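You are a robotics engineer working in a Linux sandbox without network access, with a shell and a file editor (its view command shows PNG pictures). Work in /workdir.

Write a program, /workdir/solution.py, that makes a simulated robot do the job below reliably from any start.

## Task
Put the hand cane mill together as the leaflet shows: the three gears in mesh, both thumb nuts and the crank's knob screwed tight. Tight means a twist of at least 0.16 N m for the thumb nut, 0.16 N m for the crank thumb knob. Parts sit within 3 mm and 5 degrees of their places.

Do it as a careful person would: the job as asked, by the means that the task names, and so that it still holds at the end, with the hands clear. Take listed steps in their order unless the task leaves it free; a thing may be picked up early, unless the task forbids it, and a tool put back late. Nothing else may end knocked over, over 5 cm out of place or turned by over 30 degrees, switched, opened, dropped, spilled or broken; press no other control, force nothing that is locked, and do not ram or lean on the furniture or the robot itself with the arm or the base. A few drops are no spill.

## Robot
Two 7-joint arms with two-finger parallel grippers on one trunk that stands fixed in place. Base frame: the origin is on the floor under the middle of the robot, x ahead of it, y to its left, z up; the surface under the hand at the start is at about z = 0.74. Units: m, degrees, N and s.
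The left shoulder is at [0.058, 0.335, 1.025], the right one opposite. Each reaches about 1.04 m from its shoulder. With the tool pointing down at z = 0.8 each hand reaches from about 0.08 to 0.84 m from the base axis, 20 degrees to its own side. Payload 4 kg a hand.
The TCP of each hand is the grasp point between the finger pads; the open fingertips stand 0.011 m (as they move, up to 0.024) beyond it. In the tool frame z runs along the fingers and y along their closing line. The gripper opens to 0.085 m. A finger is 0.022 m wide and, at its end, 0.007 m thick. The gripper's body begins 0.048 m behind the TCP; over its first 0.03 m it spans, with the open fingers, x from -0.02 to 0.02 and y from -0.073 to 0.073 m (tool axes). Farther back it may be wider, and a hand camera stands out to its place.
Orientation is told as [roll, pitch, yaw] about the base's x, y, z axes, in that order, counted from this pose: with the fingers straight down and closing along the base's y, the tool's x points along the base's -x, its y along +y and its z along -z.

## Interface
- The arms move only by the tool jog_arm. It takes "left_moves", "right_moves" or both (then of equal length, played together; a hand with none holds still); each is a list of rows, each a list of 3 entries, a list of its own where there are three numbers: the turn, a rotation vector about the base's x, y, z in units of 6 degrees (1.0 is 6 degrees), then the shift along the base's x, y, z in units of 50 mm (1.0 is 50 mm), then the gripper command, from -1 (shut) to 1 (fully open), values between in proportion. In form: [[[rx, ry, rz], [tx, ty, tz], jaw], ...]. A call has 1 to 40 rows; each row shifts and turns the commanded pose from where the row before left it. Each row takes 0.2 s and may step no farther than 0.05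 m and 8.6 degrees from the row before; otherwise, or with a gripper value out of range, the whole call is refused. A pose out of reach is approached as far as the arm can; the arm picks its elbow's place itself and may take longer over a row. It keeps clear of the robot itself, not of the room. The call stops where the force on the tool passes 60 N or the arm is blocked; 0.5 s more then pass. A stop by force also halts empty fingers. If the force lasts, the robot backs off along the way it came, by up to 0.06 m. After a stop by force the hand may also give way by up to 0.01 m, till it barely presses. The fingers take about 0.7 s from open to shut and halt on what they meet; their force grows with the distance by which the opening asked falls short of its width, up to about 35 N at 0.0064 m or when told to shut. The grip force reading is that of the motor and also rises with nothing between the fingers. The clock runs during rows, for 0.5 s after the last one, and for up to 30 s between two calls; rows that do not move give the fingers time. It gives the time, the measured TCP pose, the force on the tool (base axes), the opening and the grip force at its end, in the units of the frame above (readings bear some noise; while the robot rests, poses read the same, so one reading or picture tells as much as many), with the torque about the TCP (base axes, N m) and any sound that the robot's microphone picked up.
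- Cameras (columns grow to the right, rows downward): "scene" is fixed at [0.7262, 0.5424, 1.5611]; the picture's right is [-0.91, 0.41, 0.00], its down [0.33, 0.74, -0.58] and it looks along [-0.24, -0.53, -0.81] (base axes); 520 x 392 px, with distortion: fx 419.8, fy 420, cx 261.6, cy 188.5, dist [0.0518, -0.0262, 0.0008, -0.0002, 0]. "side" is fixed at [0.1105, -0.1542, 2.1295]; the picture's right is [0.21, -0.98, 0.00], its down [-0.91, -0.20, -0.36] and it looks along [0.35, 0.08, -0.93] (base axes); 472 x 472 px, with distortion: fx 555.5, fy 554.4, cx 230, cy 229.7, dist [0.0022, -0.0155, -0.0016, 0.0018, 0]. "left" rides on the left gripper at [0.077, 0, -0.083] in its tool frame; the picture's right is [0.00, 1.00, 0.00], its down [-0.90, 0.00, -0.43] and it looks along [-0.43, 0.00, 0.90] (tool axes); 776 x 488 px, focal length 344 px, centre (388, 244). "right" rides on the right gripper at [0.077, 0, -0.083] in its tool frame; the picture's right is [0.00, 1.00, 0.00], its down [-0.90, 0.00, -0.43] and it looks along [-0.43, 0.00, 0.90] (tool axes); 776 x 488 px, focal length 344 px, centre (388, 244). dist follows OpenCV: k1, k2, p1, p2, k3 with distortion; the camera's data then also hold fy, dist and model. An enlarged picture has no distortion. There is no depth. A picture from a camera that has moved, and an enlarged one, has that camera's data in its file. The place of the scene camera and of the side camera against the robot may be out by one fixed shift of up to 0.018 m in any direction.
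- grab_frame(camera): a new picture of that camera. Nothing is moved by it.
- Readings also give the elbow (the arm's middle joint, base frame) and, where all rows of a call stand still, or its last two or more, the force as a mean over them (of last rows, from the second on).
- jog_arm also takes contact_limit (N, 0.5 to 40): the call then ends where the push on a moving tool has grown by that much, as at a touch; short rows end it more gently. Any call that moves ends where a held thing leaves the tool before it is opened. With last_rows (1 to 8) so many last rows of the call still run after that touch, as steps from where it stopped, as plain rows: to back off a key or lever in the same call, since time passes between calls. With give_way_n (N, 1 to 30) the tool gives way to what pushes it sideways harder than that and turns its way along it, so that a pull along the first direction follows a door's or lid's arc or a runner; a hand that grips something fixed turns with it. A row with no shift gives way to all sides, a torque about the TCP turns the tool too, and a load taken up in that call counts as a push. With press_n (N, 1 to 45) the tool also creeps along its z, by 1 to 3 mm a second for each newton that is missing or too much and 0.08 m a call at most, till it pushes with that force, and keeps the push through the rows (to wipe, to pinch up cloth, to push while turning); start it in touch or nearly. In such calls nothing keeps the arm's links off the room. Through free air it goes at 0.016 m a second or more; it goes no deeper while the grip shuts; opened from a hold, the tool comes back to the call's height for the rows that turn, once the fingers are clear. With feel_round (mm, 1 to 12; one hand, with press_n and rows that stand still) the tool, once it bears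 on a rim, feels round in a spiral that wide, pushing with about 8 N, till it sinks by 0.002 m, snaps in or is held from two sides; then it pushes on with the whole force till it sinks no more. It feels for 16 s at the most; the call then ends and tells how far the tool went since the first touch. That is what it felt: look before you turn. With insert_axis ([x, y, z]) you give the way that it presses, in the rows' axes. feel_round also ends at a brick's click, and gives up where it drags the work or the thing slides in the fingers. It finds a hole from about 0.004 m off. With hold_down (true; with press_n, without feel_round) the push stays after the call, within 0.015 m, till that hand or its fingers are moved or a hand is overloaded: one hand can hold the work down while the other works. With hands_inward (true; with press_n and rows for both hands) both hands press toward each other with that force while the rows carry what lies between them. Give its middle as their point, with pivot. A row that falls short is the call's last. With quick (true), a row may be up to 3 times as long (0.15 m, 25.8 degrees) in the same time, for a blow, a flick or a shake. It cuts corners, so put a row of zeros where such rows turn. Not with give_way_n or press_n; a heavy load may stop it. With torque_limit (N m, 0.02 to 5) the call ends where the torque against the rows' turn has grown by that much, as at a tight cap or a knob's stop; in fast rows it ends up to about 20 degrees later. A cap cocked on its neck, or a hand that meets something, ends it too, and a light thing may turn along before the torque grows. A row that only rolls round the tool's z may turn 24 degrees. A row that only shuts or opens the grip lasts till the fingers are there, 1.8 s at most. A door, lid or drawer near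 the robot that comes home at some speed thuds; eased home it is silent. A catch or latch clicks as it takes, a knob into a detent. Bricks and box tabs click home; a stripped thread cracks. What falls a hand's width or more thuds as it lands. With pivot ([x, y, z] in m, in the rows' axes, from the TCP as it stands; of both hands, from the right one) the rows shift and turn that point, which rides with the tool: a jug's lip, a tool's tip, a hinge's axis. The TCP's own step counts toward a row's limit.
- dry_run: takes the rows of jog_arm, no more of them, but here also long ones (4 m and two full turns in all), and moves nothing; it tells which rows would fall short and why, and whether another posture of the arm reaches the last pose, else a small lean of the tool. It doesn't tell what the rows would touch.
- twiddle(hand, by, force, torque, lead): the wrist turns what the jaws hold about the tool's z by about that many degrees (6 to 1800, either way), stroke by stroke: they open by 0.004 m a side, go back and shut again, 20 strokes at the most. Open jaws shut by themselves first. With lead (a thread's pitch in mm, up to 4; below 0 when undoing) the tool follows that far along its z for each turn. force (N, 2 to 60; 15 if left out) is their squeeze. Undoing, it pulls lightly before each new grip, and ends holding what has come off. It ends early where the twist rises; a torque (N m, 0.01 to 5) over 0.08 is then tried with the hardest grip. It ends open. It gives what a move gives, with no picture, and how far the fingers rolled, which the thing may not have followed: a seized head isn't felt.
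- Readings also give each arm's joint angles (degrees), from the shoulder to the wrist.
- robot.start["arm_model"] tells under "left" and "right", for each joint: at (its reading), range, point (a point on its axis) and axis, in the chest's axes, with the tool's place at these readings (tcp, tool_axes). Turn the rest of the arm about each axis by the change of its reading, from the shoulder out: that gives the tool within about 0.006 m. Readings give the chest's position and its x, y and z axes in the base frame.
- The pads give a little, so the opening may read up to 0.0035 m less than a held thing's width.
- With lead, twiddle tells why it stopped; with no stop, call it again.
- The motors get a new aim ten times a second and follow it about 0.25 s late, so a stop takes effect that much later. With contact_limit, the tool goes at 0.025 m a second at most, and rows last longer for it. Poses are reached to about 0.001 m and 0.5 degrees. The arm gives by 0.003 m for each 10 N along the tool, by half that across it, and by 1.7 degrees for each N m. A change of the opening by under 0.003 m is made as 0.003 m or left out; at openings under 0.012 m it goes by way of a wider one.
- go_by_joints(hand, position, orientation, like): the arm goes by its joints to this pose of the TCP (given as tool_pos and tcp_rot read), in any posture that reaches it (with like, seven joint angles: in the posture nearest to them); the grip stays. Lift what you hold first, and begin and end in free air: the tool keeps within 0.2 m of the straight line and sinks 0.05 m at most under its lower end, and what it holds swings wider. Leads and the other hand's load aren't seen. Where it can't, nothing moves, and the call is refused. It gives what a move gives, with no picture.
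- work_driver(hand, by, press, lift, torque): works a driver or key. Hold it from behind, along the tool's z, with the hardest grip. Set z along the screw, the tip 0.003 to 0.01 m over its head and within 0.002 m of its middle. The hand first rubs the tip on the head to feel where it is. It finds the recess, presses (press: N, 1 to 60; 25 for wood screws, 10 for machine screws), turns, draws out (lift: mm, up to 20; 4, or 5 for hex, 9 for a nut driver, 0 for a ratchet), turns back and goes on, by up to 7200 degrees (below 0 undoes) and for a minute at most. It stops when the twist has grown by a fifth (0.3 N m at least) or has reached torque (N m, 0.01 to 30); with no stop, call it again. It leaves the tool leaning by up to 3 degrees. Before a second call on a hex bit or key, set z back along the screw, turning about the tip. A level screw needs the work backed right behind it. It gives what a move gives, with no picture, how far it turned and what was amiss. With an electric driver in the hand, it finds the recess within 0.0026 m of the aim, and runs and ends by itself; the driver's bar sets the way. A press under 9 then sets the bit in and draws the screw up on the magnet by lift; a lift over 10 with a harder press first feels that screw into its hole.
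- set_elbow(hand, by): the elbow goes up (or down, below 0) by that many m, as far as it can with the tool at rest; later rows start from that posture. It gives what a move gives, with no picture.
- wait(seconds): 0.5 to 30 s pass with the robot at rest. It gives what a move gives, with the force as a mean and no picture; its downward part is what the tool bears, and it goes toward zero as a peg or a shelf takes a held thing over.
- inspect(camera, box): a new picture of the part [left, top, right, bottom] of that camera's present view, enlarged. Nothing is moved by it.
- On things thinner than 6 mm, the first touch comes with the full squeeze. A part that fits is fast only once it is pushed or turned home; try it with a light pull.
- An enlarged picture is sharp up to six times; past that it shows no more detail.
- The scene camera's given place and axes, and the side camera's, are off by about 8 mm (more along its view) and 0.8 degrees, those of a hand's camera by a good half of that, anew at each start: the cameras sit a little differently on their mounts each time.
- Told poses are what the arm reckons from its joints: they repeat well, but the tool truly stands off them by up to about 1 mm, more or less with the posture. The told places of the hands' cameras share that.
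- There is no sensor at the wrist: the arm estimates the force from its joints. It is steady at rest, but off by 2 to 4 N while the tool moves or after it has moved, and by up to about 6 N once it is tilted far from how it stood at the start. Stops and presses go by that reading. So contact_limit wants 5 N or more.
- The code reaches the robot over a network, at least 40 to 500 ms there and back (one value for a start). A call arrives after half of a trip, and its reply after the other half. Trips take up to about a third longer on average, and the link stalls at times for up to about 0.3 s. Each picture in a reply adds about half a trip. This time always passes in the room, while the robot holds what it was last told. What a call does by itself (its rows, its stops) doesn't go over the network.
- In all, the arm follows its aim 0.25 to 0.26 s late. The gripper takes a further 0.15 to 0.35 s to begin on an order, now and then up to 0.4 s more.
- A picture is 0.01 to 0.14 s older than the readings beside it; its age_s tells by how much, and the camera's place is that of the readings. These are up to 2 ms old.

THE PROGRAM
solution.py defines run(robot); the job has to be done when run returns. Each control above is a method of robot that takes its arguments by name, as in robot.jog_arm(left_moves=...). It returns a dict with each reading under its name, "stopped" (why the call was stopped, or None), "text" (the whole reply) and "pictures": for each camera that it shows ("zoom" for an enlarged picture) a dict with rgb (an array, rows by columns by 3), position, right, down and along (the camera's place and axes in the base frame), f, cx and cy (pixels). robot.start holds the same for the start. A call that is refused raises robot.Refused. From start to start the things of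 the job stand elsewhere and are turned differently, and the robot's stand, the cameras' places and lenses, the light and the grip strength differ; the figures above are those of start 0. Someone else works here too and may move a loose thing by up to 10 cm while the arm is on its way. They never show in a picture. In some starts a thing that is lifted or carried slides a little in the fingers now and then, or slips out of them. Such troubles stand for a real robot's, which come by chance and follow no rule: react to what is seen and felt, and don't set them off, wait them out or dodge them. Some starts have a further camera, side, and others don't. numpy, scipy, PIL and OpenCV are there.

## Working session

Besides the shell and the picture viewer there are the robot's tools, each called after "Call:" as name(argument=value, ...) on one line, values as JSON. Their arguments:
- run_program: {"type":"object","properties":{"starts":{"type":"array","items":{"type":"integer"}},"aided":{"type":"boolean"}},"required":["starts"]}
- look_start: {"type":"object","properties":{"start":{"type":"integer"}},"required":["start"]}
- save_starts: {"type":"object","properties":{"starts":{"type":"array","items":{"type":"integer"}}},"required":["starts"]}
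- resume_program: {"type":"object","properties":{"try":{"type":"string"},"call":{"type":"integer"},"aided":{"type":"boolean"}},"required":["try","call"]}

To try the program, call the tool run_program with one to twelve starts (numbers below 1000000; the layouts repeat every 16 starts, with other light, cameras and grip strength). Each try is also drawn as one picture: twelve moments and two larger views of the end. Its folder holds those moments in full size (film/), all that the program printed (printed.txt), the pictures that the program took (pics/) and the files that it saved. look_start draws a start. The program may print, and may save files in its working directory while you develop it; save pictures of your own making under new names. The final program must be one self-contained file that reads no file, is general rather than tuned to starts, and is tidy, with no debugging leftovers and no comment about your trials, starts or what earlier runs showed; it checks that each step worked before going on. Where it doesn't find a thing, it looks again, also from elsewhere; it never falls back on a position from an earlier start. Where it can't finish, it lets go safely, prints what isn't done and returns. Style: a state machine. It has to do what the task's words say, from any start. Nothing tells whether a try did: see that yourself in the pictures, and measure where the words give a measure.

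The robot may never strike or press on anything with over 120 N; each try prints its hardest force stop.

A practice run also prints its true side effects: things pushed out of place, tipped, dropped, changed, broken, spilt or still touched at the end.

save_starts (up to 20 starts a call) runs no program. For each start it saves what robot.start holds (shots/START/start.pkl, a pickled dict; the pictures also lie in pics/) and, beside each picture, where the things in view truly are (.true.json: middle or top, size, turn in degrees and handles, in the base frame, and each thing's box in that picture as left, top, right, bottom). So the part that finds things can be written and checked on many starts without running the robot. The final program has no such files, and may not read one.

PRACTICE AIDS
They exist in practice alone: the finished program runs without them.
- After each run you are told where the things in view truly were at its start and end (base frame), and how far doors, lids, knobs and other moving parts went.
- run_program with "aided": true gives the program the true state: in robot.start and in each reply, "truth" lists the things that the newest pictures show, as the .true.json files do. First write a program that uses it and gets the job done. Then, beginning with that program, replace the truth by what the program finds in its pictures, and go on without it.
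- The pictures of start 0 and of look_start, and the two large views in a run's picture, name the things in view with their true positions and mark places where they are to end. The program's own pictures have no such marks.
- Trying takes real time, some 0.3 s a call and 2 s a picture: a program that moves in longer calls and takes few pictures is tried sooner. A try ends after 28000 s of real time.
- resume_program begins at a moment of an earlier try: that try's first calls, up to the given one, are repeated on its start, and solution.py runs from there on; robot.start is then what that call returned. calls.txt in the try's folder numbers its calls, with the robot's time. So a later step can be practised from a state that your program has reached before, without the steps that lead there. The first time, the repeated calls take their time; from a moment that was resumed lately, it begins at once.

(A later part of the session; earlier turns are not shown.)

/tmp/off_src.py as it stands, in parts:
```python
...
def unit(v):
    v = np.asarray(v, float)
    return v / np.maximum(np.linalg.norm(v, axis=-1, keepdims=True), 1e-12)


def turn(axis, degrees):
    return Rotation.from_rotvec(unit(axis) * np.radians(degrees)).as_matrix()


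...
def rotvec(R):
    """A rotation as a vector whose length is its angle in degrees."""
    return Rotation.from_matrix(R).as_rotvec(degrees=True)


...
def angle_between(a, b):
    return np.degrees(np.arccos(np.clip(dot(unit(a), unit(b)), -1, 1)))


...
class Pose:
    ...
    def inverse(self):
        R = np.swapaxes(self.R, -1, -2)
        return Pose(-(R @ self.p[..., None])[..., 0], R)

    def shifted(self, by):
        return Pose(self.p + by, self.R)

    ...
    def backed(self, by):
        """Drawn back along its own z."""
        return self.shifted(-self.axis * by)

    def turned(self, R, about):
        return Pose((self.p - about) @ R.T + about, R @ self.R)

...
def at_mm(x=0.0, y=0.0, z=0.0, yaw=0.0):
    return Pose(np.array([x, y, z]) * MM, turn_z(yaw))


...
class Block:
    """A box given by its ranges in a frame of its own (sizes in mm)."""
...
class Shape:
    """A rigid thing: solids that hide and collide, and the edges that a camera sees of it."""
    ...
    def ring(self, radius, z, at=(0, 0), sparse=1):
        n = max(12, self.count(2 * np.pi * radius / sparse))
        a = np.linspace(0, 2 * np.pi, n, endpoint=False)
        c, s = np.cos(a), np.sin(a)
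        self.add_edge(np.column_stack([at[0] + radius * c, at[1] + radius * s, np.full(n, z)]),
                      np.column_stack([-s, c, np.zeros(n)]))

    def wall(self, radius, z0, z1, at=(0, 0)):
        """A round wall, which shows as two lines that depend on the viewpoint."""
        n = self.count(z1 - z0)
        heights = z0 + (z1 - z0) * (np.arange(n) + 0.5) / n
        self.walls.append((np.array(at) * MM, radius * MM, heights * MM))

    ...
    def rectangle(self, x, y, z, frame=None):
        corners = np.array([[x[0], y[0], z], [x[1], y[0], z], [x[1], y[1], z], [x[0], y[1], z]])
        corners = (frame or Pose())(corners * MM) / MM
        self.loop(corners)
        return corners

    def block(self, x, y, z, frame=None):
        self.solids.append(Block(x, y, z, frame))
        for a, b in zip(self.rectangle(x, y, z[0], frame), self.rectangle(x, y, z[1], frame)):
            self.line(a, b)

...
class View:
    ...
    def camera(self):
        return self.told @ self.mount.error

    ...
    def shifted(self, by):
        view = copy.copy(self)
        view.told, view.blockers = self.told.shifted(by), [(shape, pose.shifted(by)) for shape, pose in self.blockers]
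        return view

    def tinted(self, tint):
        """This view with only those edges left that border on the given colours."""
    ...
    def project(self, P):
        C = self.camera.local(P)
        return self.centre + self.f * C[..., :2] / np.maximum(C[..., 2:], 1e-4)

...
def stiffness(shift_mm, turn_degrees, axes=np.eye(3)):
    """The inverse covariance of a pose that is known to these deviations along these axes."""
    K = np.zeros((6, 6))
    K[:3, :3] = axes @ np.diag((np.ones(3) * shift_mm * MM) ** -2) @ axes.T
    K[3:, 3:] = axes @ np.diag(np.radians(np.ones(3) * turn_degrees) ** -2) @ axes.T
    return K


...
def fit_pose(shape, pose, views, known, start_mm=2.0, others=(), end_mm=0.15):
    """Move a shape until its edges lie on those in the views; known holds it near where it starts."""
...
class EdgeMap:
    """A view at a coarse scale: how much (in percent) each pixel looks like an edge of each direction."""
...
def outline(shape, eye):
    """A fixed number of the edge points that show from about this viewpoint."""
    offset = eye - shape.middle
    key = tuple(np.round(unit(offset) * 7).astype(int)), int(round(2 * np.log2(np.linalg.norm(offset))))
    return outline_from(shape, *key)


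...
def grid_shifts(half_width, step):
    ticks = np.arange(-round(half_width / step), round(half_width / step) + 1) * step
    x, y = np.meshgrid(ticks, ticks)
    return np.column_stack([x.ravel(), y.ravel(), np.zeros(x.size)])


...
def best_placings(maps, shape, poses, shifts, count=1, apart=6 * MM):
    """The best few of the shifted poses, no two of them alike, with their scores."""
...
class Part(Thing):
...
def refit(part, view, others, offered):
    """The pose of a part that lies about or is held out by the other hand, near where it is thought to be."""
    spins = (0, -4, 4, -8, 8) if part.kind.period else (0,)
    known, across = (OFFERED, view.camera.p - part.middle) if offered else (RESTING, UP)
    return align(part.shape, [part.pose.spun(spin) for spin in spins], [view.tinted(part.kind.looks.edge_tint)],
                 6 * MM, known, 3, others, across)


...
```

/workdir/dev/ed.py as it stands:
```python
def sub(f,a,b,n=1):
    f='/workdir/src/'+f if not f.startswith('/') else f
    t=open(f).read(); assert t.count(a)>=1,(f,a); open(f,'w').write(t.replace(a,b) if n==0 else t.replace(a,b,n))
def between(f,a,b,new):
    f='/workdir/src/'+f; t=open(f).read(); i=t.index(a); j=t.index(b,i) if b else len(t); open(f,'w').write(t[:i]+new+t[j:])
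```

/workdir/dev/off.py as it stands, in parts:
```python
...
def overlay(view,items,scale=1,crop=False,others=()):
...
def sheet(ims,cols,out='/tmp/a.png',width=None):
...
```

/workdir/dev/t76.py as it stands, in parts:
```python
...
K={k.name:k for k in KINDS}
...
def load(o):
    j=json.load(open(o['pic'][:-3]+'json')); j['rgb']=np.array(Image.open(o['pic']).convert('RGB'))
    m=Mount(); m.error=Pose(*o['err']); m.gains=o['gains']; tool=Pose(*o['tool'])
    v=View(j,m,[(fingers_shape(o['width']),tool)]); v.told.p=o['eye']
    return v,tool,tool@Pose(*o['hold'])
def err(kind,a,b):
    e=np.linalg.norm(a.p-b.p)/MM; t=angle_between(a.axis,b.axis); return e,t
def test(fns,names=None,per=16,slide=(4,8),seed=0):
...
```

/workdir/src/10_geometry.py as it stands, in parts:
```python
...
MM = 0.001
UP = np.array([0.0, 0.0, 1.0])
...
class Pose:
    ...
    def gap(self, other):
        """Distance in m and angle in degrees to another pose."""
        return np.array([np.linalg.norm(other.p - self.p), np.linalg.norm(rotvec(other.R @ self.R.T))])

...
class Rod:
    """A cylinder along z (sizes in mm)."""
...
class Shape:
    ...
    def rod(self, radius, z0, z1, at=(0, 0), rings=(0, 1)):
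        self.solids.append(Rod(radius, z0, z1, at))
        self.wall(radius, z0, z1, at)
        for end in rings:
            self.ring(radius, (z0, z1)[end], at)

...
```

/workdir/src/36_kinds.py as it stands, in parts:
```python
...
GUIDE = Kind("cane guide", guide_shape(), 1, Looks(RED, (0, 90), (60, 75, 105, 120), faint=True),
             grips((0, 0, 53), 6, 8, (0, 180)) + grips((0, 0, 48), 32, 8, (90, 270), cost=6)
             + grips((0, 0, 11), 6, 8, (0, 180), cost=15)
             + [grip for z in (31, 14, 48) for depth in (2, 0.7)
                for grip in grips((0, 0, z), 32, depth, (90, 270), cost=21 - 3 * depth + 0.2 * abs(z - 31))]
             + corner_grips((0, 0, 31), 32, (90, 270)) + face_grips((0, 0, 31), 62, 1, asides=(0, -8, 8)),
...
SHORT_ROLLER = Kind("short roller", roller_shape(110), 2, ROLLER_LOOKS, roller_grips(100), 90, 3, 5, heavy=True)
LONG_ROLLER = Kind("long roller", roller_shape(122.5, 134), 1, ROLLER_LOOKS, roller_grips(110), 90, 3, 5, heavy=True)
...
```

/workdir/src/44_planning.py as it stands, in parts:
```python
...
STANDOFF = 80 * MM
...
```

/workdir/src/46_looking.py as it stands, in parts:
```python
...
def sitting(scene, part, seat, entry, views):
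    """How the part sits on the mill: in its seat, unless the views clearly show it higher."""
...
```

View /tmp/a.png

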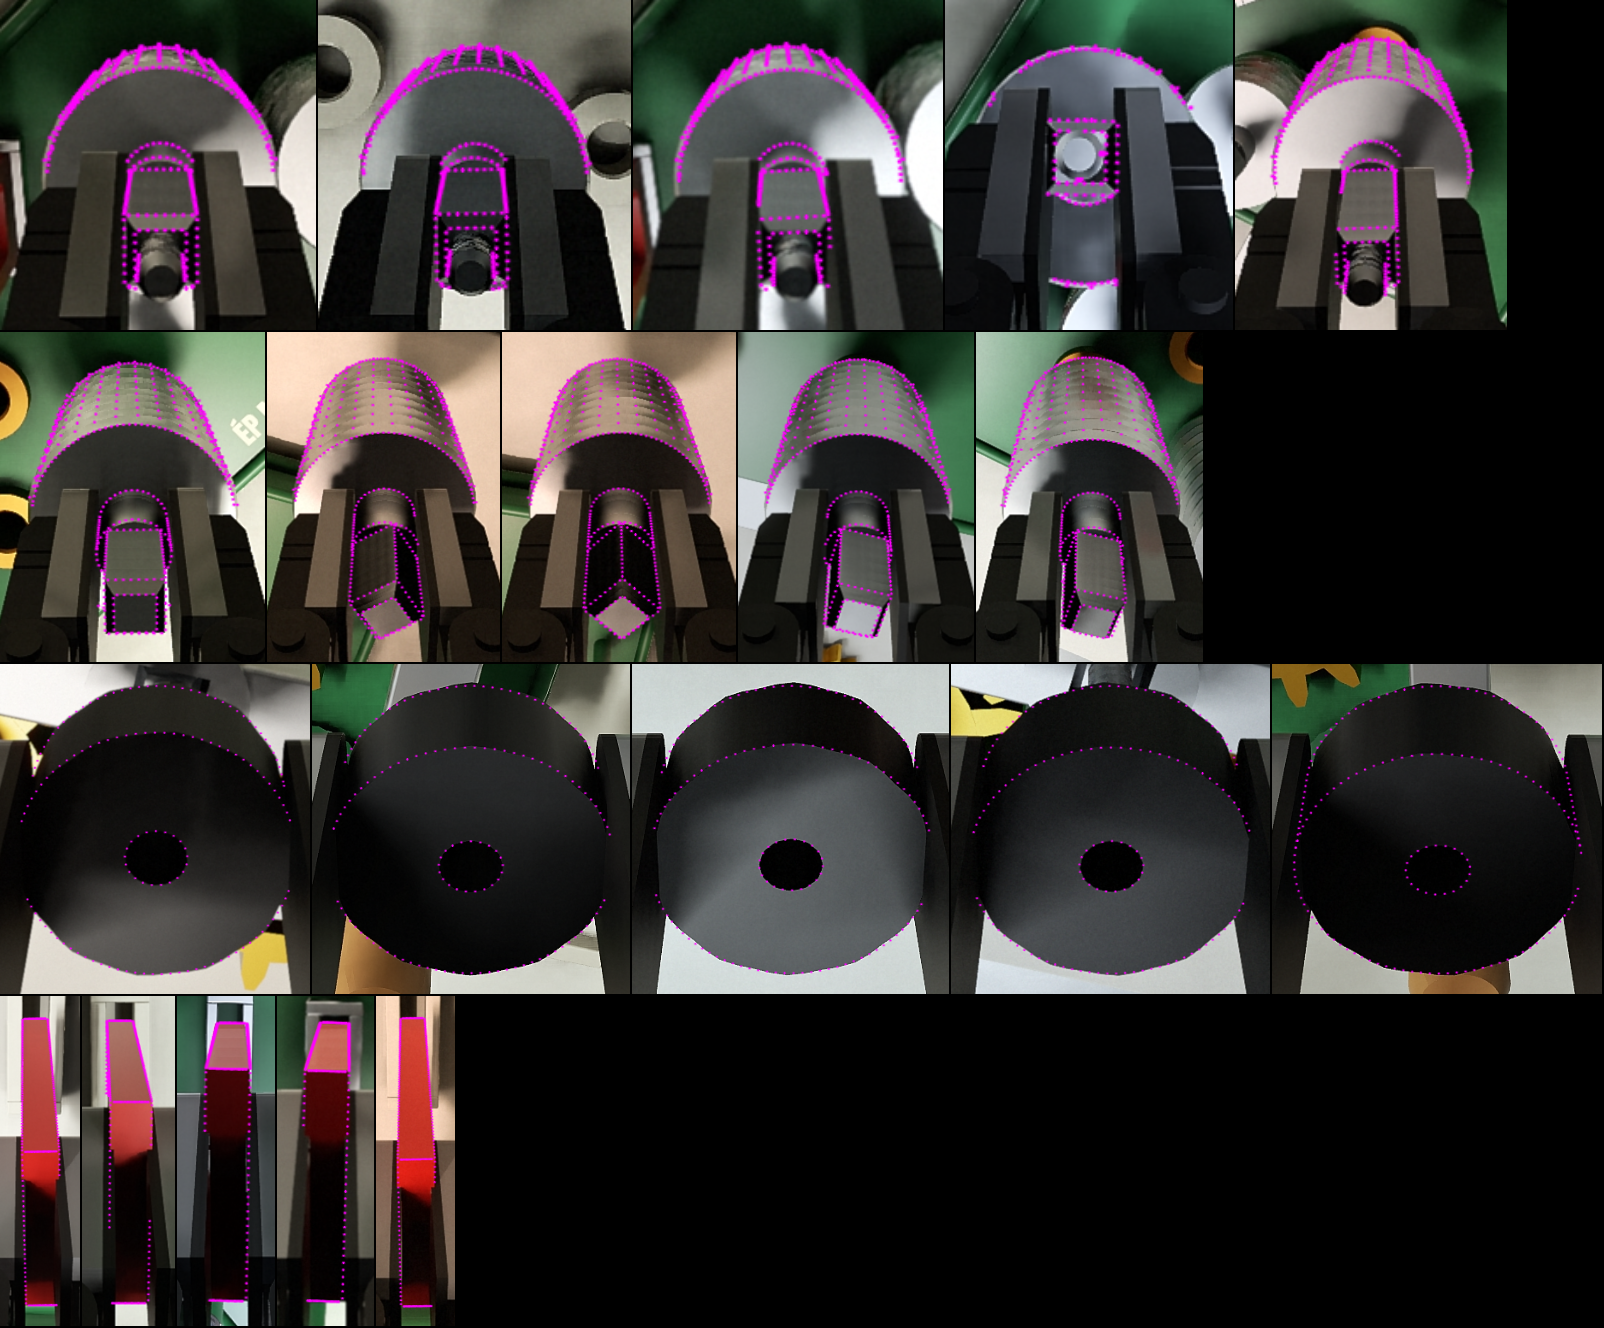

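```bash
cd /workdir/dev; cat > t78.py <<'EOF'
from t76 import *
def plain_roller(square_top,tip_top=None):
    s=Shape(1.2); s.rod(7,2,16,rings=(0,)); s.ring(5.6,0)
    s.solids+=[Rod(5.6,0,2),Rod(20.8,16,76),Rod(22,18.9,19.1),Rod(22,72.9,73.1)]
    for z in (16,76): s.ring(21,z)
    s.spacing=3
    for z in (19,73): s.ring(22,z,sparse=0.6)
    s.wall(21.5,16,76); s.spacing=0.8; s.rod(7,76,90)
    s.block((-4.9,4.9),(-4.9,4.9),(90,square_top-2)); s.solids.append(Block((-3.4,3.4),(-3.4,3.4),(square_top-2,square_top))); s.rectangle((-3.4,3.4),(-3.4,3.4),square_top)
    if tip_top: s.rod(2.9,square_top,tip_top,rings=())
    return s
PL={LONG_ROLLER:plain_roller(122.5,134),SHORT_ROLLER:plain_roller(110)}
def covered(shape,pose,view):
    if view.mask is None: return 1
    inside=np.zeros(view.mask.shape,np.uint8)
    cv2.fillConvexPoly(inside,cv2.convexHull(np.round(view.project(pose(shape.skin))).astype(np.int32)),1)
    m=cv2.erode(view.mask,np.ones((9,9)))
    return float((m*inside).sum()/max(m.sum(),1))
def make(plain=False,cover=True,w=0.5,ps=0.04,pm=0.08,pw=0.004,log=False):
  def fn(part,tool,view):
    shape=PL.get(part.kind,part.shape) if plain else part.shape
    view,closing=view.tinted(part.kind.looks.edge_tint),tool.R[:,1]
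    across=unit(np.cross(closing,part.pose.axis+0.1*tool.axis))
    axes=np.column_stack([across,closing,np.cross(across,closing)])
    pinch,skew=tool((0,0,0.01)),angle_between(closing,part.pose.axis)-90
    righted=[part.pose.turned(turn(across,-share*skew),pinch) for share in (0.5,1) if 2<abs(skew)<15]
    down=unit(closing*closing[2]-UP+0.05*tool.axis)
    C=[(0,fit_pose(shape,pose,[view],stiffness((0.5,0.3,0.5),(0.3,0.5,1.5),axes),0.6)) for pose in [part.pose,*righted]]
    C+=[(ps,fit_pose(shape,part.pose.shifted(down*d*MM),[view],stiffness((1,0.3,1),(0.3,1.5,1.5),axes),0.8)) for d in (3,5,7,9)]
    poses=[part.pose.turned(turn(closing,swing),pinch) for swing in range(-24,25,2)]
    shifts=grid_shifts(12*MM,MM)@axes[:,[0,2,1]].T
    edges=EdgeMap(view,np.linalg.norm(part.middle-view.camera.p),0.5*MM)
    for _,pose in best_placings([edges],shape,poses,shifts,3,2*MM):
        f=fit_pose(shape,pose,[view],stiffness((2,0.5,2),(1,3,5),axes),1.0)
        C.append((pm+pw*angle_between(f.pose.axis,part.pose.axis),f))
    sc=[((1-w)*f.support+w*f.weakest)*(covered(shape,f.pose,view) if cover else 1)-p for p,f in C]
    if log:
        for (p,f),s in zip(C,sc): print('      %.2f sup %.2f weak %.2f cov %.2f n %d'%(s,f.support,f.weakest,covered(shape,f.pose,view),f.count),(f.pose.p-part.pose.p)@tool.R*1000,rotvec(f.pose.R@part.pose.R.T)@tool.R)
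    return C[int(np.argmax(sc))][1]
  return fn
if __name__=='__main__':
    fns=[refit_held,make(w=0,cover=False),make(cover=False),make(),make(plain=True)]
    N=['cane guide','short roller','long roller','spacer sleeve','crank thumb knob']
    print('slides'); test(fns,N,per=40)
    print('none'); test(fns,N,per=40,slide=(0,0),seed=3)
EOF
time python3 t78.py | cut -c1-220
```

```text
slides
     bad 022_start105 100 6 [[0.0, 0.0], [2.8, 1.7], [2.8, 1.7], [2.8, 1.7], [2.8, 1.7]]
cane guide 40 bad(>2.5mm|3deg) [4 2 1 1 1] gross(>9mm|6deg) [2 0 0 0 0] median [[0.03, 0.02], [0.06, 0.03], [0.06, 0.03], [0.06, 0.03], [0.06, 0.03]] s [0.082 0.128 0.129 0.134 0.133]
short roller 40 bad(>2.5mm|3deg) [2 1 2 2 0] gross(>9mm|6deg) [0 0 0 0 0] median [[0.07, 0.04], [0.09, 0.04], [0.1, 0.05], [0.1, 0.05], [0.18, 0.08]] s [0.12  0.189 0.19  0.191 0.192]
     bad 022_start102 332 10 [[5.3, 0.1], [5.3, 0.1], [1.9, 0.1], [1.9, 0.1], [6.0, 0.4]]
     bad 022_start110 431 14 [[2.8, 0.4], [2.8, 0.4], [2.8, 0.4], [2.8, 0.4], [2.8, 0.3]]
     bad 022_start103 337 10 [[18.7, 13.9], [18.7, 13.9], [3.8, 2.5], [3.8, 2.5], [3.9, 1.9]]
     bad 027_start191 315 10 [[7.4, 0.4], [0.5, 0.1], [2.0, 0.3], [2.0, 0.3], [7.7, 0.5]]
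     bad 025_start162 463 60 [[0.2, 0.2], [0.1, 0.1], [0.1, 0.1], [0.1, 0.1], [7.0, 0.0]]
     bad 025_start171 584 10 [[3.9, 0.3], [3.9, 0.3], [3.9, 0.3], [3.9, 0.3], [3.7, 0.3]]
long roller 40 bad(>2.5mm|3deg) [22  5  4  4  6] gross(>9mm|6deg) [2 1 0 0 0] median [[3.33, 0.16], [0.5, 0.09], [0.4, 0.08], [0.4, 0.08], [0.64, 0.14]] s [0.119 0.18  0.181 0.18  0.182]
     bad 027_start185 622 16 [[29.1, 23.6], [4.8, 3.5], [4.8, 3.5], [4.8, 3.5], [4.8, 3.5]]
spacer sleeve 40 bad(>2.5mm|3deg) [2 1 1 1 1] gross(>9mm|6deg) [1 0 0 0 0] median [[0.08, 0.02], [0.07, 0.02], [0.06, 0.02], [0.06, 0.02], [0.06, 0.02]] s [0.06  0.093 0.093 0.093 0.093]
crank thumb knob 40 bad(>2.5mm|3deg) [27  0  0  0  0] gross(>9mm|6deg) [0 0 0 0 0] median [[3.15, 0.49], [0.12, 0.09], [0.12, 0.1], [0.12, 0.1], [0.12, 0.1]] s [0.054 0.091 0.092 0.092 0.092]
none
cane guide 40 bad(>2.5mm|3deg) [0 0 0 0 0] gross(>9mm|6deg) [0 0 0 0 0] median [[0.03, 0.01], [0.03, 0.01], [0.03, 0.01], [0.03, 0.01], [0.03, 0.01]] s [0.083 0.13  0.131 0.135 0.134]
short roller 40 bad(>2.5mm|3deg) [0 0 0 0 0] gross(>9mm|6deg) [0 0 0 0 0] median [[0.09, 0.04], [0.09, 0.04], [0.09, 0.04], [0.09, 0.04], [0.17, 0.07]] s [0.117 0.183 0.183 0.184 0.185]
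long roller 40 bad(>2.5mm|3deg) [0 0 0 0 0] gross(>9mm|6deg) [0 0 0 0 0] median [[0.19, 0.07], [0.19, 0.07], [0.19, 0.07], [0.19, 0.07], [0.3, 0.1]] s [0.129 0.199 0.199 0.2   0.199]
spacer sleeve 40 bad(>2.5mm|3deg) [0 0 0 0 0] gross(>9mm|6deg) [0 0 0 0 0] median [[0.04, 0.02], [0.04, 0.02], [0.04, 0.02], [0.04, 0.02], [0.04, 0.02]] s [0.065 0.1   0.1   0.099 0.099]
crank thumb knob 40 bad(>2.5mm|3deg) [0 0 0 0 0] gross(>9mm|6deg) [0 0 0 0 0] median [[0.07, 0.08], [0.07, 0.08], [0.07, 0.08], [0.07, 0.08], [0.07, 0.08]] s [0.063 0.106 0.107 0.106 0.107]
real	4m36.611s
user	4m34.376s
sys	0m2.664s
```

```bash
cd /workdir/dev; cat > t79.py <<'EOF'
from t78 import *
import rp
run='030_start144'; base,mounts,bias=pickle.load(open('/tmp/c144.pkl','rb')); m=mounts['right']
for fn in (make(cover=False,log=True),):
    v=rp.view(run,'117_zoom',m,16); part=Part(GUIDE,base@at_mm(-10,200,-22,90)); fit=refit(part,v,[],False)
    hold=min((g for g in GUIDE.grips if g.width==6 and g.cost==0),key=lambda g:(fit.pose@g.tool).backed(STANDOFF).gap(v.tool)@np.array([1,MM])).hold; ims=[]
    for n in (123,128,134,137):
        v=rp.view(run,f'{n}_zoom',m,6); part.pose=v.tool@hold; print(n)
        f=fn(part,v.tool,v); hold=v.tool.inverse()@f.pose; ims.append(overlay(v,[(GUIDE.shape,f.pose)],1.5,True))
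    sheet(ims,4)
EOF
python3 t79.py; cat > t80.py <<'EOF'
from t78 import *
import t76
fns=[refit_held,make(cover=False)]
test(fns,['bronze bush','thumb nut','brass gear','mill crank','mill bridge'],per=25)
test(fns,['bronze bush','thumb nut','brass gear','mill crank','mill bridge'],per=25,slide=(0,0),seed=5)
print('swings'); rng=np.random.default_rng(2); G=collections.defaultdict(list)
for o in S: G[o['kind']].append(o)
for name,L in G.items():
    R=[]
    for i in rng.permutation(len(L))[:15]:
        v,tool,true=load(L[i]); kind=K[name]; prior=true.turned(turn(tool.R[:,1],rng.choice([-1,1])*rng.uniform(4,16)),tool((0,0,0.01)))
        R.append([err(kind,fn(Part(kind,prior),tool,v).pose,true) for fn in fns])
    R=np.array(R); print(name,((R[...,0]>2.5)|(R[...,1]>3)).sum(0))
EOF
python3 t80.py | cut -c1-200
```

```text
123
      0.80 sup 0.85 weak 0.75 cov 0.73 n 131 [-0.531  0.241 -0.684] [ 0.694 -0.47  -1.244]
      0.62 sup 0.67 weak 0.65 cov 0.72 n 129 [-2.163  0.242  2.229] [ 0.535 -0.287 -0.63 ]
      0.61 sup 0.65 weak 0.64 cov 0.71 n 128 [-3.027  0.246  3.781] [ 0.481 -0.185 -0.444]
      0.58 sup 0.62 weak 0.61 cov 0.69 n 127 [-4.518  0.174  6.464] [ 0.848  0.002 -1.612]
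      0.31 sup 0.41 weak 0.29 cov 0.65 n 129 [-5.047  0.124  7.274] [ 0.9   -2.101 -1.705]
      0.73 sup 0.86 weak 0.75 cov 0.73 n 130 [-0.525  0.346 -0.701] [ 0.612 -0.478 -1.304]
      0.45 sup 0.67 weak 0.50 cov 0.62 n 164 [-14.469  -0.097  -2.353] [  0.659 -11.946   0.135]
      0.71 sup 0.84 weak 0.74 cov 0.73 n 130 [-0.527  0.311 -0.696] [ 0.639 -0.477 -1.281]
128
      0.39 sup 0.55 weak 0.23 cov 0.93 n 269 [-0.58   0.538 -0.116] [-0.768 -0.085  0.944]
      0.40 sup 0.57 weak 0.31 cov 0.96 n 268 [-0.074  0.517  3.302] [-0.71   0.906  0.908]
      0.53 sup 0.59 weak 0.54 cov 0.98 n 129 [-1.126  0.008  5.117] [ 0.145 -0.646 -0.407]
      0.56 sup 0.60 weak 0.60 cov 0.98 n 129 [-2.774 -0.038  8.122] [ 0.271 -0.485 -0.819]
      0.56 sup 0.61 weak 0.60 cov 0.98 n 129 [-3.505 -0.038  9.457] [ 0.239 -0.414 -0.754]
      0.71 sup 0.82 weak 0.77 cov 0.95 n 266 [-6.348  0.563 14.673] [-0.741 -0.128  0.933]
      0.39 sup 0.53 weak 0.45 cov 0.99 n 112 [ 5.91   0.032 -5.514] [ 0.133 -6.021 -0.854]
      0.71 sup 0.90 weak 0.76 cov 0.81 n 128 [-17.504   0.015  13.725] [-0.364 -9.217  1.129]
134
      0.82 sup 0.86 weak 0.78 cov 0.82 n 98 [ 0.035 -0.026 -0.244] [ 0.089 -0.146 -0.148]
      0.78 sup 0.87 weak 0.77 cov 0.82 n 97 [-0.658 -0.02  -0.438] [ 0.072 -0.783 -0.119]
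      0.78 sup 0.87 weak 0.77 cov 0.82 n 97 [-0.877 -0.018 -0.485] [ 0.07  -0.975 -0.118]
      0.63 sup 0.71 weak 0.63 cov 0.76 n 193 [-3.866  0.615  6.496] [-0.486  0.045 -0.247]
      0.63 sup 0.70 weak 0.63 cov 0.75 n 195 [-4.343  0.619  7.27 ] [-0.501  0.047 -0.22 ]
      0.74 sup 0.87 weak 0.78 cov 0.82 n 99 [-1.742 -0.052 -0.917] [ 0.122 -1.881 -0.156]
      0.74 sup 0.88 weak 0.76 cov 0.82 n 129 [ 0.258 -0.044 -0.214] [ 0.086  0.039 -0.104]
      0.67 sup 0.87 weak 0.71 cov 0.99 n 128 [13.    -0.021  0.546] [-0.014 10.247  0.029]
137
      0.80 sup 0.81 weak 0.78 cov 0.81 n 155 [-0.077  0.615  0.065] [-0.495 -0.018 -0.24 ]
      0.77 sup 0.83 weak 0.78 cov 0.82 n 97 [-0.773  0.01  -0.108] [-0.006 -0.643  0.012]
      0.76 sup 0.82 weak 0.78 cov 0.82 n 97 [-0.998  0.009 -0.145] [-0.006 -0.834  0.015]
      0.59 sup 0.67 weak 0.59 cov 0.76 n 190 [-3.416  0.642  5.905] [-0.57   0.186 -0.083]
      0.59 sup 0.67 weak 0.59 cov 0.76 n 192 [-3.566  0.643  6.148] [-0.57  0.19 -0.08]
      0.55 sup 0.71 weak 0.55 cov 0.82 n 186 [ 0.135 -0.044  0.138] [0.087 0.185 0.001]
      0.64 sup 0.80 weak 0.72 cov 0.98 n 128 [11.192  0.066  1.077] [-0.087  9.188  0.049]
      0.60 sup 0.71 weak 0.69 cov 0.82 n 133 [13.132 -0.048  0.257] [ 0.408  3.456 -1.171]
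bronze bush 25 bad(>2.5mm|3deg) [0 0] gross(>9mm|6deg) [0 0] median [[0.02, 0.03], [0.03, 0.04]] s [0.077 0.128]
mill bridge 25 bad(>2.5mm|3deg) [0 0] gross(>9mm|6deg) [0 0] median [[0.0, 0.02], [0.01, 0.01]] s [0.131 0.186]
thumb nut 25 bad(>2.5mm|3deg) [0 0] gross(>9mm|6deg) [0 0] median [[0.03, 0.04], [0.05, 0.04]] s [0.061 0.098]
brass gear 25 bad(>2.5mm|3deg) [0 0] gross(>9mm|6deg) [0 0] median [[0.02, 0.02], [0.06, 0.03]] s [0.106 0.173]
mill crank 25 bad(>2.5mm|3deg) [0 0] gross(>9mm|6deg) [0 0] median [[0.02, 0.07], [0.04, 0.06]] s [0.132 0.195]
bronze bush 25 bad(>2.5mm|3deg) [0 0] gross(>9mm|6deg) [0 0] median [[0.02, 0.03], [0.02, 0.03]] s [0.071 0.117]
mill bridge 25 bad(>2.5mm|3deg) [0 0] gross(>9mm|6deg) [0 0] median [[0.01, 0.01], [0.01, 0.01]] s [0.123 0.176]
thumb nut 25 bad(>2.5mm|3deg) [0 0] gross(>9mm|6deg) [0 0] median [[0.03, 0.05], [0.03, 0.05]] s [0.064 0.104]
brass gear 25 bad(>2.5mm|3deg) [0 0] gross(>9mm|6deg) [0 0] median [[0.03, 0.03], [0.03, 0.03]] s [0.105 0.178]
mill crank 25 bad(>2.5mm|3deg) [0 0] gross(>9mm|6deg) [0 0] median [[0.03, 0.04], [0.03, 0.04]] s [0.129 0.191]
swings
cane guide [3 3]
bronze bush [0 0]
short roller [1 1]
long roller [2 2]
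spacer sleeve [2 3]
mill bridge [0 0]
thumb nut [0 0]
brass gear [0 0]
mill crank [0 0]
crank thumb knob [0 1]
```

View /tmp/a.png

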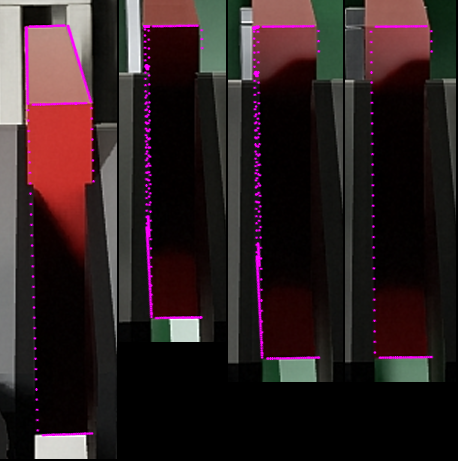

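```bash
cd /workdir/dev; cp ../src/46_looking.py /tmp/old46.py; cat > e72.py <<'EOF'
from ed import *
between('46_looking.py','def refit_held(part, tool, view):','def sitting(','''def covered(shape, pose, view):
    """The share of a tinted view's colour that lies within the shape's outline."""
    if view.mask is None:
        return 1.0
    colour, inside = cv2.erode(view.mask, np.ones((9, 9))), np.zeros(view.mask.shape, np.uint8)
    cv2.fillConvexPoly(inside, cv2.convexHull(np.round(view.project(pose(shape.skin))).astype(np.int32)), 1)
    return float((colour * inside).sum() / max(colour.sum(), 1))


def refit_held(part, tool, view):
    """The pose of a part between the pads: as it was, unless the picture shows that it slid down or swung."""
    view, closing = view.tinted(part.kind.looks.edge_tint), tool.R[:, 1]
    across = unit(np.cross(closing, part.pose.axis + 0.1 * tool.axis))
    axes = np.column_stack([across, closing, np.cross(across, closing)])
    pinch, skew = tool((0, 0, 0.01)), angle_between(closing, part.pose.axis) - 90

    def fits(poses, shift_mm, turn_degrees, start_mm):
        known = stiffness(shift_mm, turn_degrees, axes)
        return [fit_pose(part.shape, pose, [view], known, start_mm) for pose in poses]

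    def rating(fit, doubt):
        return (fit.support + fit.weakest) / 2 * covered(part.shape, fit.pose, view) - doubt

    righted = [part.pose.turned(turn(across, -share * skew), pinch) for share in (0.5, 1) if 2 < abs(skew) < 15]
    same = fits([part.pose, *righted], (0.5, 0.3, 0.5), (0.3, 0.5, 1.5), 0.6)
    down = unit(closing * closing[2] - UP + 0.05 * tool.axis)
    slid = fits([part.pose.shifted(down * way * MM) for way in range(3, 20, 2)], (1, 0.3, 1), (0.3, 1.5, 1.5), 0.8)
    swings = [part.pose.turned(turn(closing, swing), pinch) for swing in range(-24, 25, 2)]
    edges = EdgeMap(view, np.linalg.norm(part.middle - view.camera.p), 0.5 * MM)
    placings = best_placings([edges], part.shape, swings, grid_shifts(12 * MM, MM) @ axes[:, [0, 2, 1]].T, 4, 2 * MM)
    swung = fits([pose for _, pose in placings], (2, 0.5, 2), (1, 3, 5), 1.0)
    ratings = ([rating(fit, 0) for fit in same]
               + [rating(fit, 0.03 + 2 * part.pose.gap(fit.pose)[0]) for fit in slid]
               + [rating(fit, 0.08 + 0.004 * angle_between(fit.pose.axis, part.pose.axis)) for fit in swung])
    best = (same + slid + swung)[int(np.argmax(ratings))]
    DEV.log('   held', int(np.argmax(ratings)), 'ratings', np.array(ratings), 'best', best.support, best.count, (best.pose.p - part.pose.p) @ tool.R * 1000, rotvec(best.pose.R @ part.pose.R.T) @ tool.R)  #DEV
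    return best


''')
EOF
python3 e72.py; sed -i 's/for fn in (make(cover=False,log=True),):/DEV.log=lambda *a:print(*a)\nfor fn in (refit_held,):/' t79.py; python3 t79.py | cut -c1-260; cat > t81.py <<'EOF'
from t76 import *
N=['cane guide','short roller','long roller','spacer sleeve','crank thumb knob','bronze bush','thumb nut']
if sys.argv[1]=='a':
    print('slides'); test([refit_held],N,per=40)
    print('long'); test([refit_held],N,per=20,slide=(9,18),seed=7)
else:
    print('none'); test([refit_held],None,per=70,slide=(0,0),seed=3)
EOF
python3 t81.py a > /tmp/a.txt & python3 t81.py b > /tmp/b.txt; wait; cut -c1-200 /tmp/a.txt /tmp/b.txt
```

```text
123
   held 0 ratings [ 0.588  0.442  0.422  0.378  0.18   0.172  0.011  0.004 -0.006 -0.009  0.511  0.23   0.496  0.249] best 0.8481974271052474 131 [-0.531  0.241 -0.684] [ 0.694 -0.47  -1.244]
128
   held 9 ratings [0.361 0.387 0.514 0.541 0.541 0.701 0.701 0.7   0.7   0.707 0.674 0.386 0.558 0.404] best 0.8433143795684082 128 [-4.681  0.134 14.523] [-0.379  1.071  1.121]
134
   held 0 ratings [0.765 0.748 0.744 0.575 0.565 0.548 0.54  0.534 0.504 0.414 0.7   0.554 0.7   0.402] best 0.8121392616050499 266 [ 0.18   0.419 -0.228] [-0.355 -0.023 -0.171]
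137
   held 0 ratings [0.748 0.715 0.715 0.546 0.536 0.5   0.483 0.499 0.41  0.413 0.667 0.465 0.666 0.525] best 0.8314526537297864 128 [-0.043  0.012  0.067] [-0.001  0.009 -0.021]
slides
     bad 022_start105 100 6 [[2.8, 1.7]]
cane guide 40 bad(>2.5mm|3deg) [1] gross(>9mm|6deg) [0] median [[0.06, 0.03]] s [0.244]
bronze bush 40 bad(>2.5mm|3deg) [0] gross(>9mm|6deg) [0] median [[0.04, 0.03]] s [0.223]
     bad 025_start164 342 10 [[2.6, 0.1]]
short roller 40 bad(>2.5mm|3deg) [1] gross(>9mm|6deg) [0] median [[0.13, 0.06]] s [0.321]
     bad 027_start185 587 10 [[3.1, 0.3]]
     bad 027_start183 498 10 [[6.4, 0.2]]
     bad 022_start104 322 10 [[4.1, 0.0]]
     bad 027_start191 315 10 [[6.0, 0.6]]
     bad 027_start176 385 10 [[3.9, 0.2]]
     bad 022_start110 431 14 [[2.8, 0.4]]
long roller 40 bad(>2.5mm|3deg) [6] gross(>9mm|6deg) [0] median [[0.65, 0.11]] s [0.304]
spacer sleeve 40 bad(>2.5mm|3deg) [0] gross(>9mm|6deg) [0] median [[0.1, 0.02]] s [0.189]
thumb nut 40 bad(>2.5mm|3deg) [0] gross(>9mm|6deg) [0] median [[0.05, 0.04]] s [0.225]
crank thumb knob 40 bad(>2.5mm|3deg) [0] gross(>9mm|6deg) [0] median [[0.13, 0.1]] s [0.195]
long
     bad 022_start105 100 6 [[14.2, 1.3]]
cane guide 20 bad(>2.5mm|3deg) [1] gross(>9mm|6deg) [1] median [[0.05, 0.01]] s [0.238]
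bronze bush 20 bad(>2.5mm|3deg) [0] gross(>9mm|6deg) [0] median [[0.05, 0.04]] s [0.266]
     bad 025_start164 342 10 [[2.6, 0.1]]
short roller 20 bad(>2.5mm|3deg) [1] gross(>9mm|6deg) [0] median [[0.1, 0.04]] s [0.322]
     bad 022_start102 332 10 [[2.5, 0.1]]
     bad 025_start175 413 10 [[7.3, 0.3]]
long roller 20 bad(>2.5mm|3deg) [2] gross(>9mm|6deg) [0] median [[0.41, 0.08]] s [0.324]
spacer sleeve 20 bad(>2.5mm|3deg) [0] gross(>9mm|6deg) [0] median [[0.06, 0.01]] s [0.164]
thumb nut 20 bad(>2.5mm|3deg) [0] gross(>9mm|6deg) [0] median [[0.05, 0.06]] s [0.202]
     bad 022_start110 920 29 [[3.6, 0.8]]
crank thumb knob 20 bad(>2.5mm|3deg) [1] gross(>9mm|6deg) [0] median [[0.13, 0.09]] s [0.205]
none
cane guide 70 bad(>2.5mm|3deg) [0] gross(>9mm|6deg) [0] median [[0.03, 0.01]] s [0.227]
bronze bush 70 bad(>2.5mm|3deg) [0] gross(>9mm|6deg) [0] median [[0.02, 0.03]] s [0.243]
short roller 70 bad(>2.5mm|3deg) [0] gross(>9mm|6deg) [0] median [[0.1, 0.04]] s [0.314]
     bad 027_start185 561 10 [[8.0, 0.1]]
     bad 022_start110 431 14 [[2.8, 0.3]]
long roller 70 bad(>2.5mm|3deg) [2] gross(>9mm|6deg) [0] median [[0.2, 0.07]] s [0.326]
spacer sleeve 70 bad(>2.5mm|3deg) [0] gross(>9mm|6deg) [0] median [[0.04, 0.01]] s [0.18]
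mill bridge 70 bad(>2.5mm|3deg) [0] gross(>9mm|6deg) [0] median [[0.01, 0.02]] s [0.313]
thumb nut 70 bad(>2.5mm|3deg) [0] gross(>9mm|6deg) [0] median [[0.04, 0.05]] s [0.196]
brass gear 70 bad(>2.5mm|3deg) [0] gross(>9mm|6deg) [0] median [[0.02, 0.04]] s [0.317]
mill crank 65 bad(>2.5mm|3deg) [0] gross(>9mm|6deg) [0] median [[0.03, 0.05]] s [0.313]
crank thumb knob 54 bad(>2.5mm|3deg) [0] gross(>9mm|6deg) [0] median [[0.07, 0.07]] s [0.163]
```

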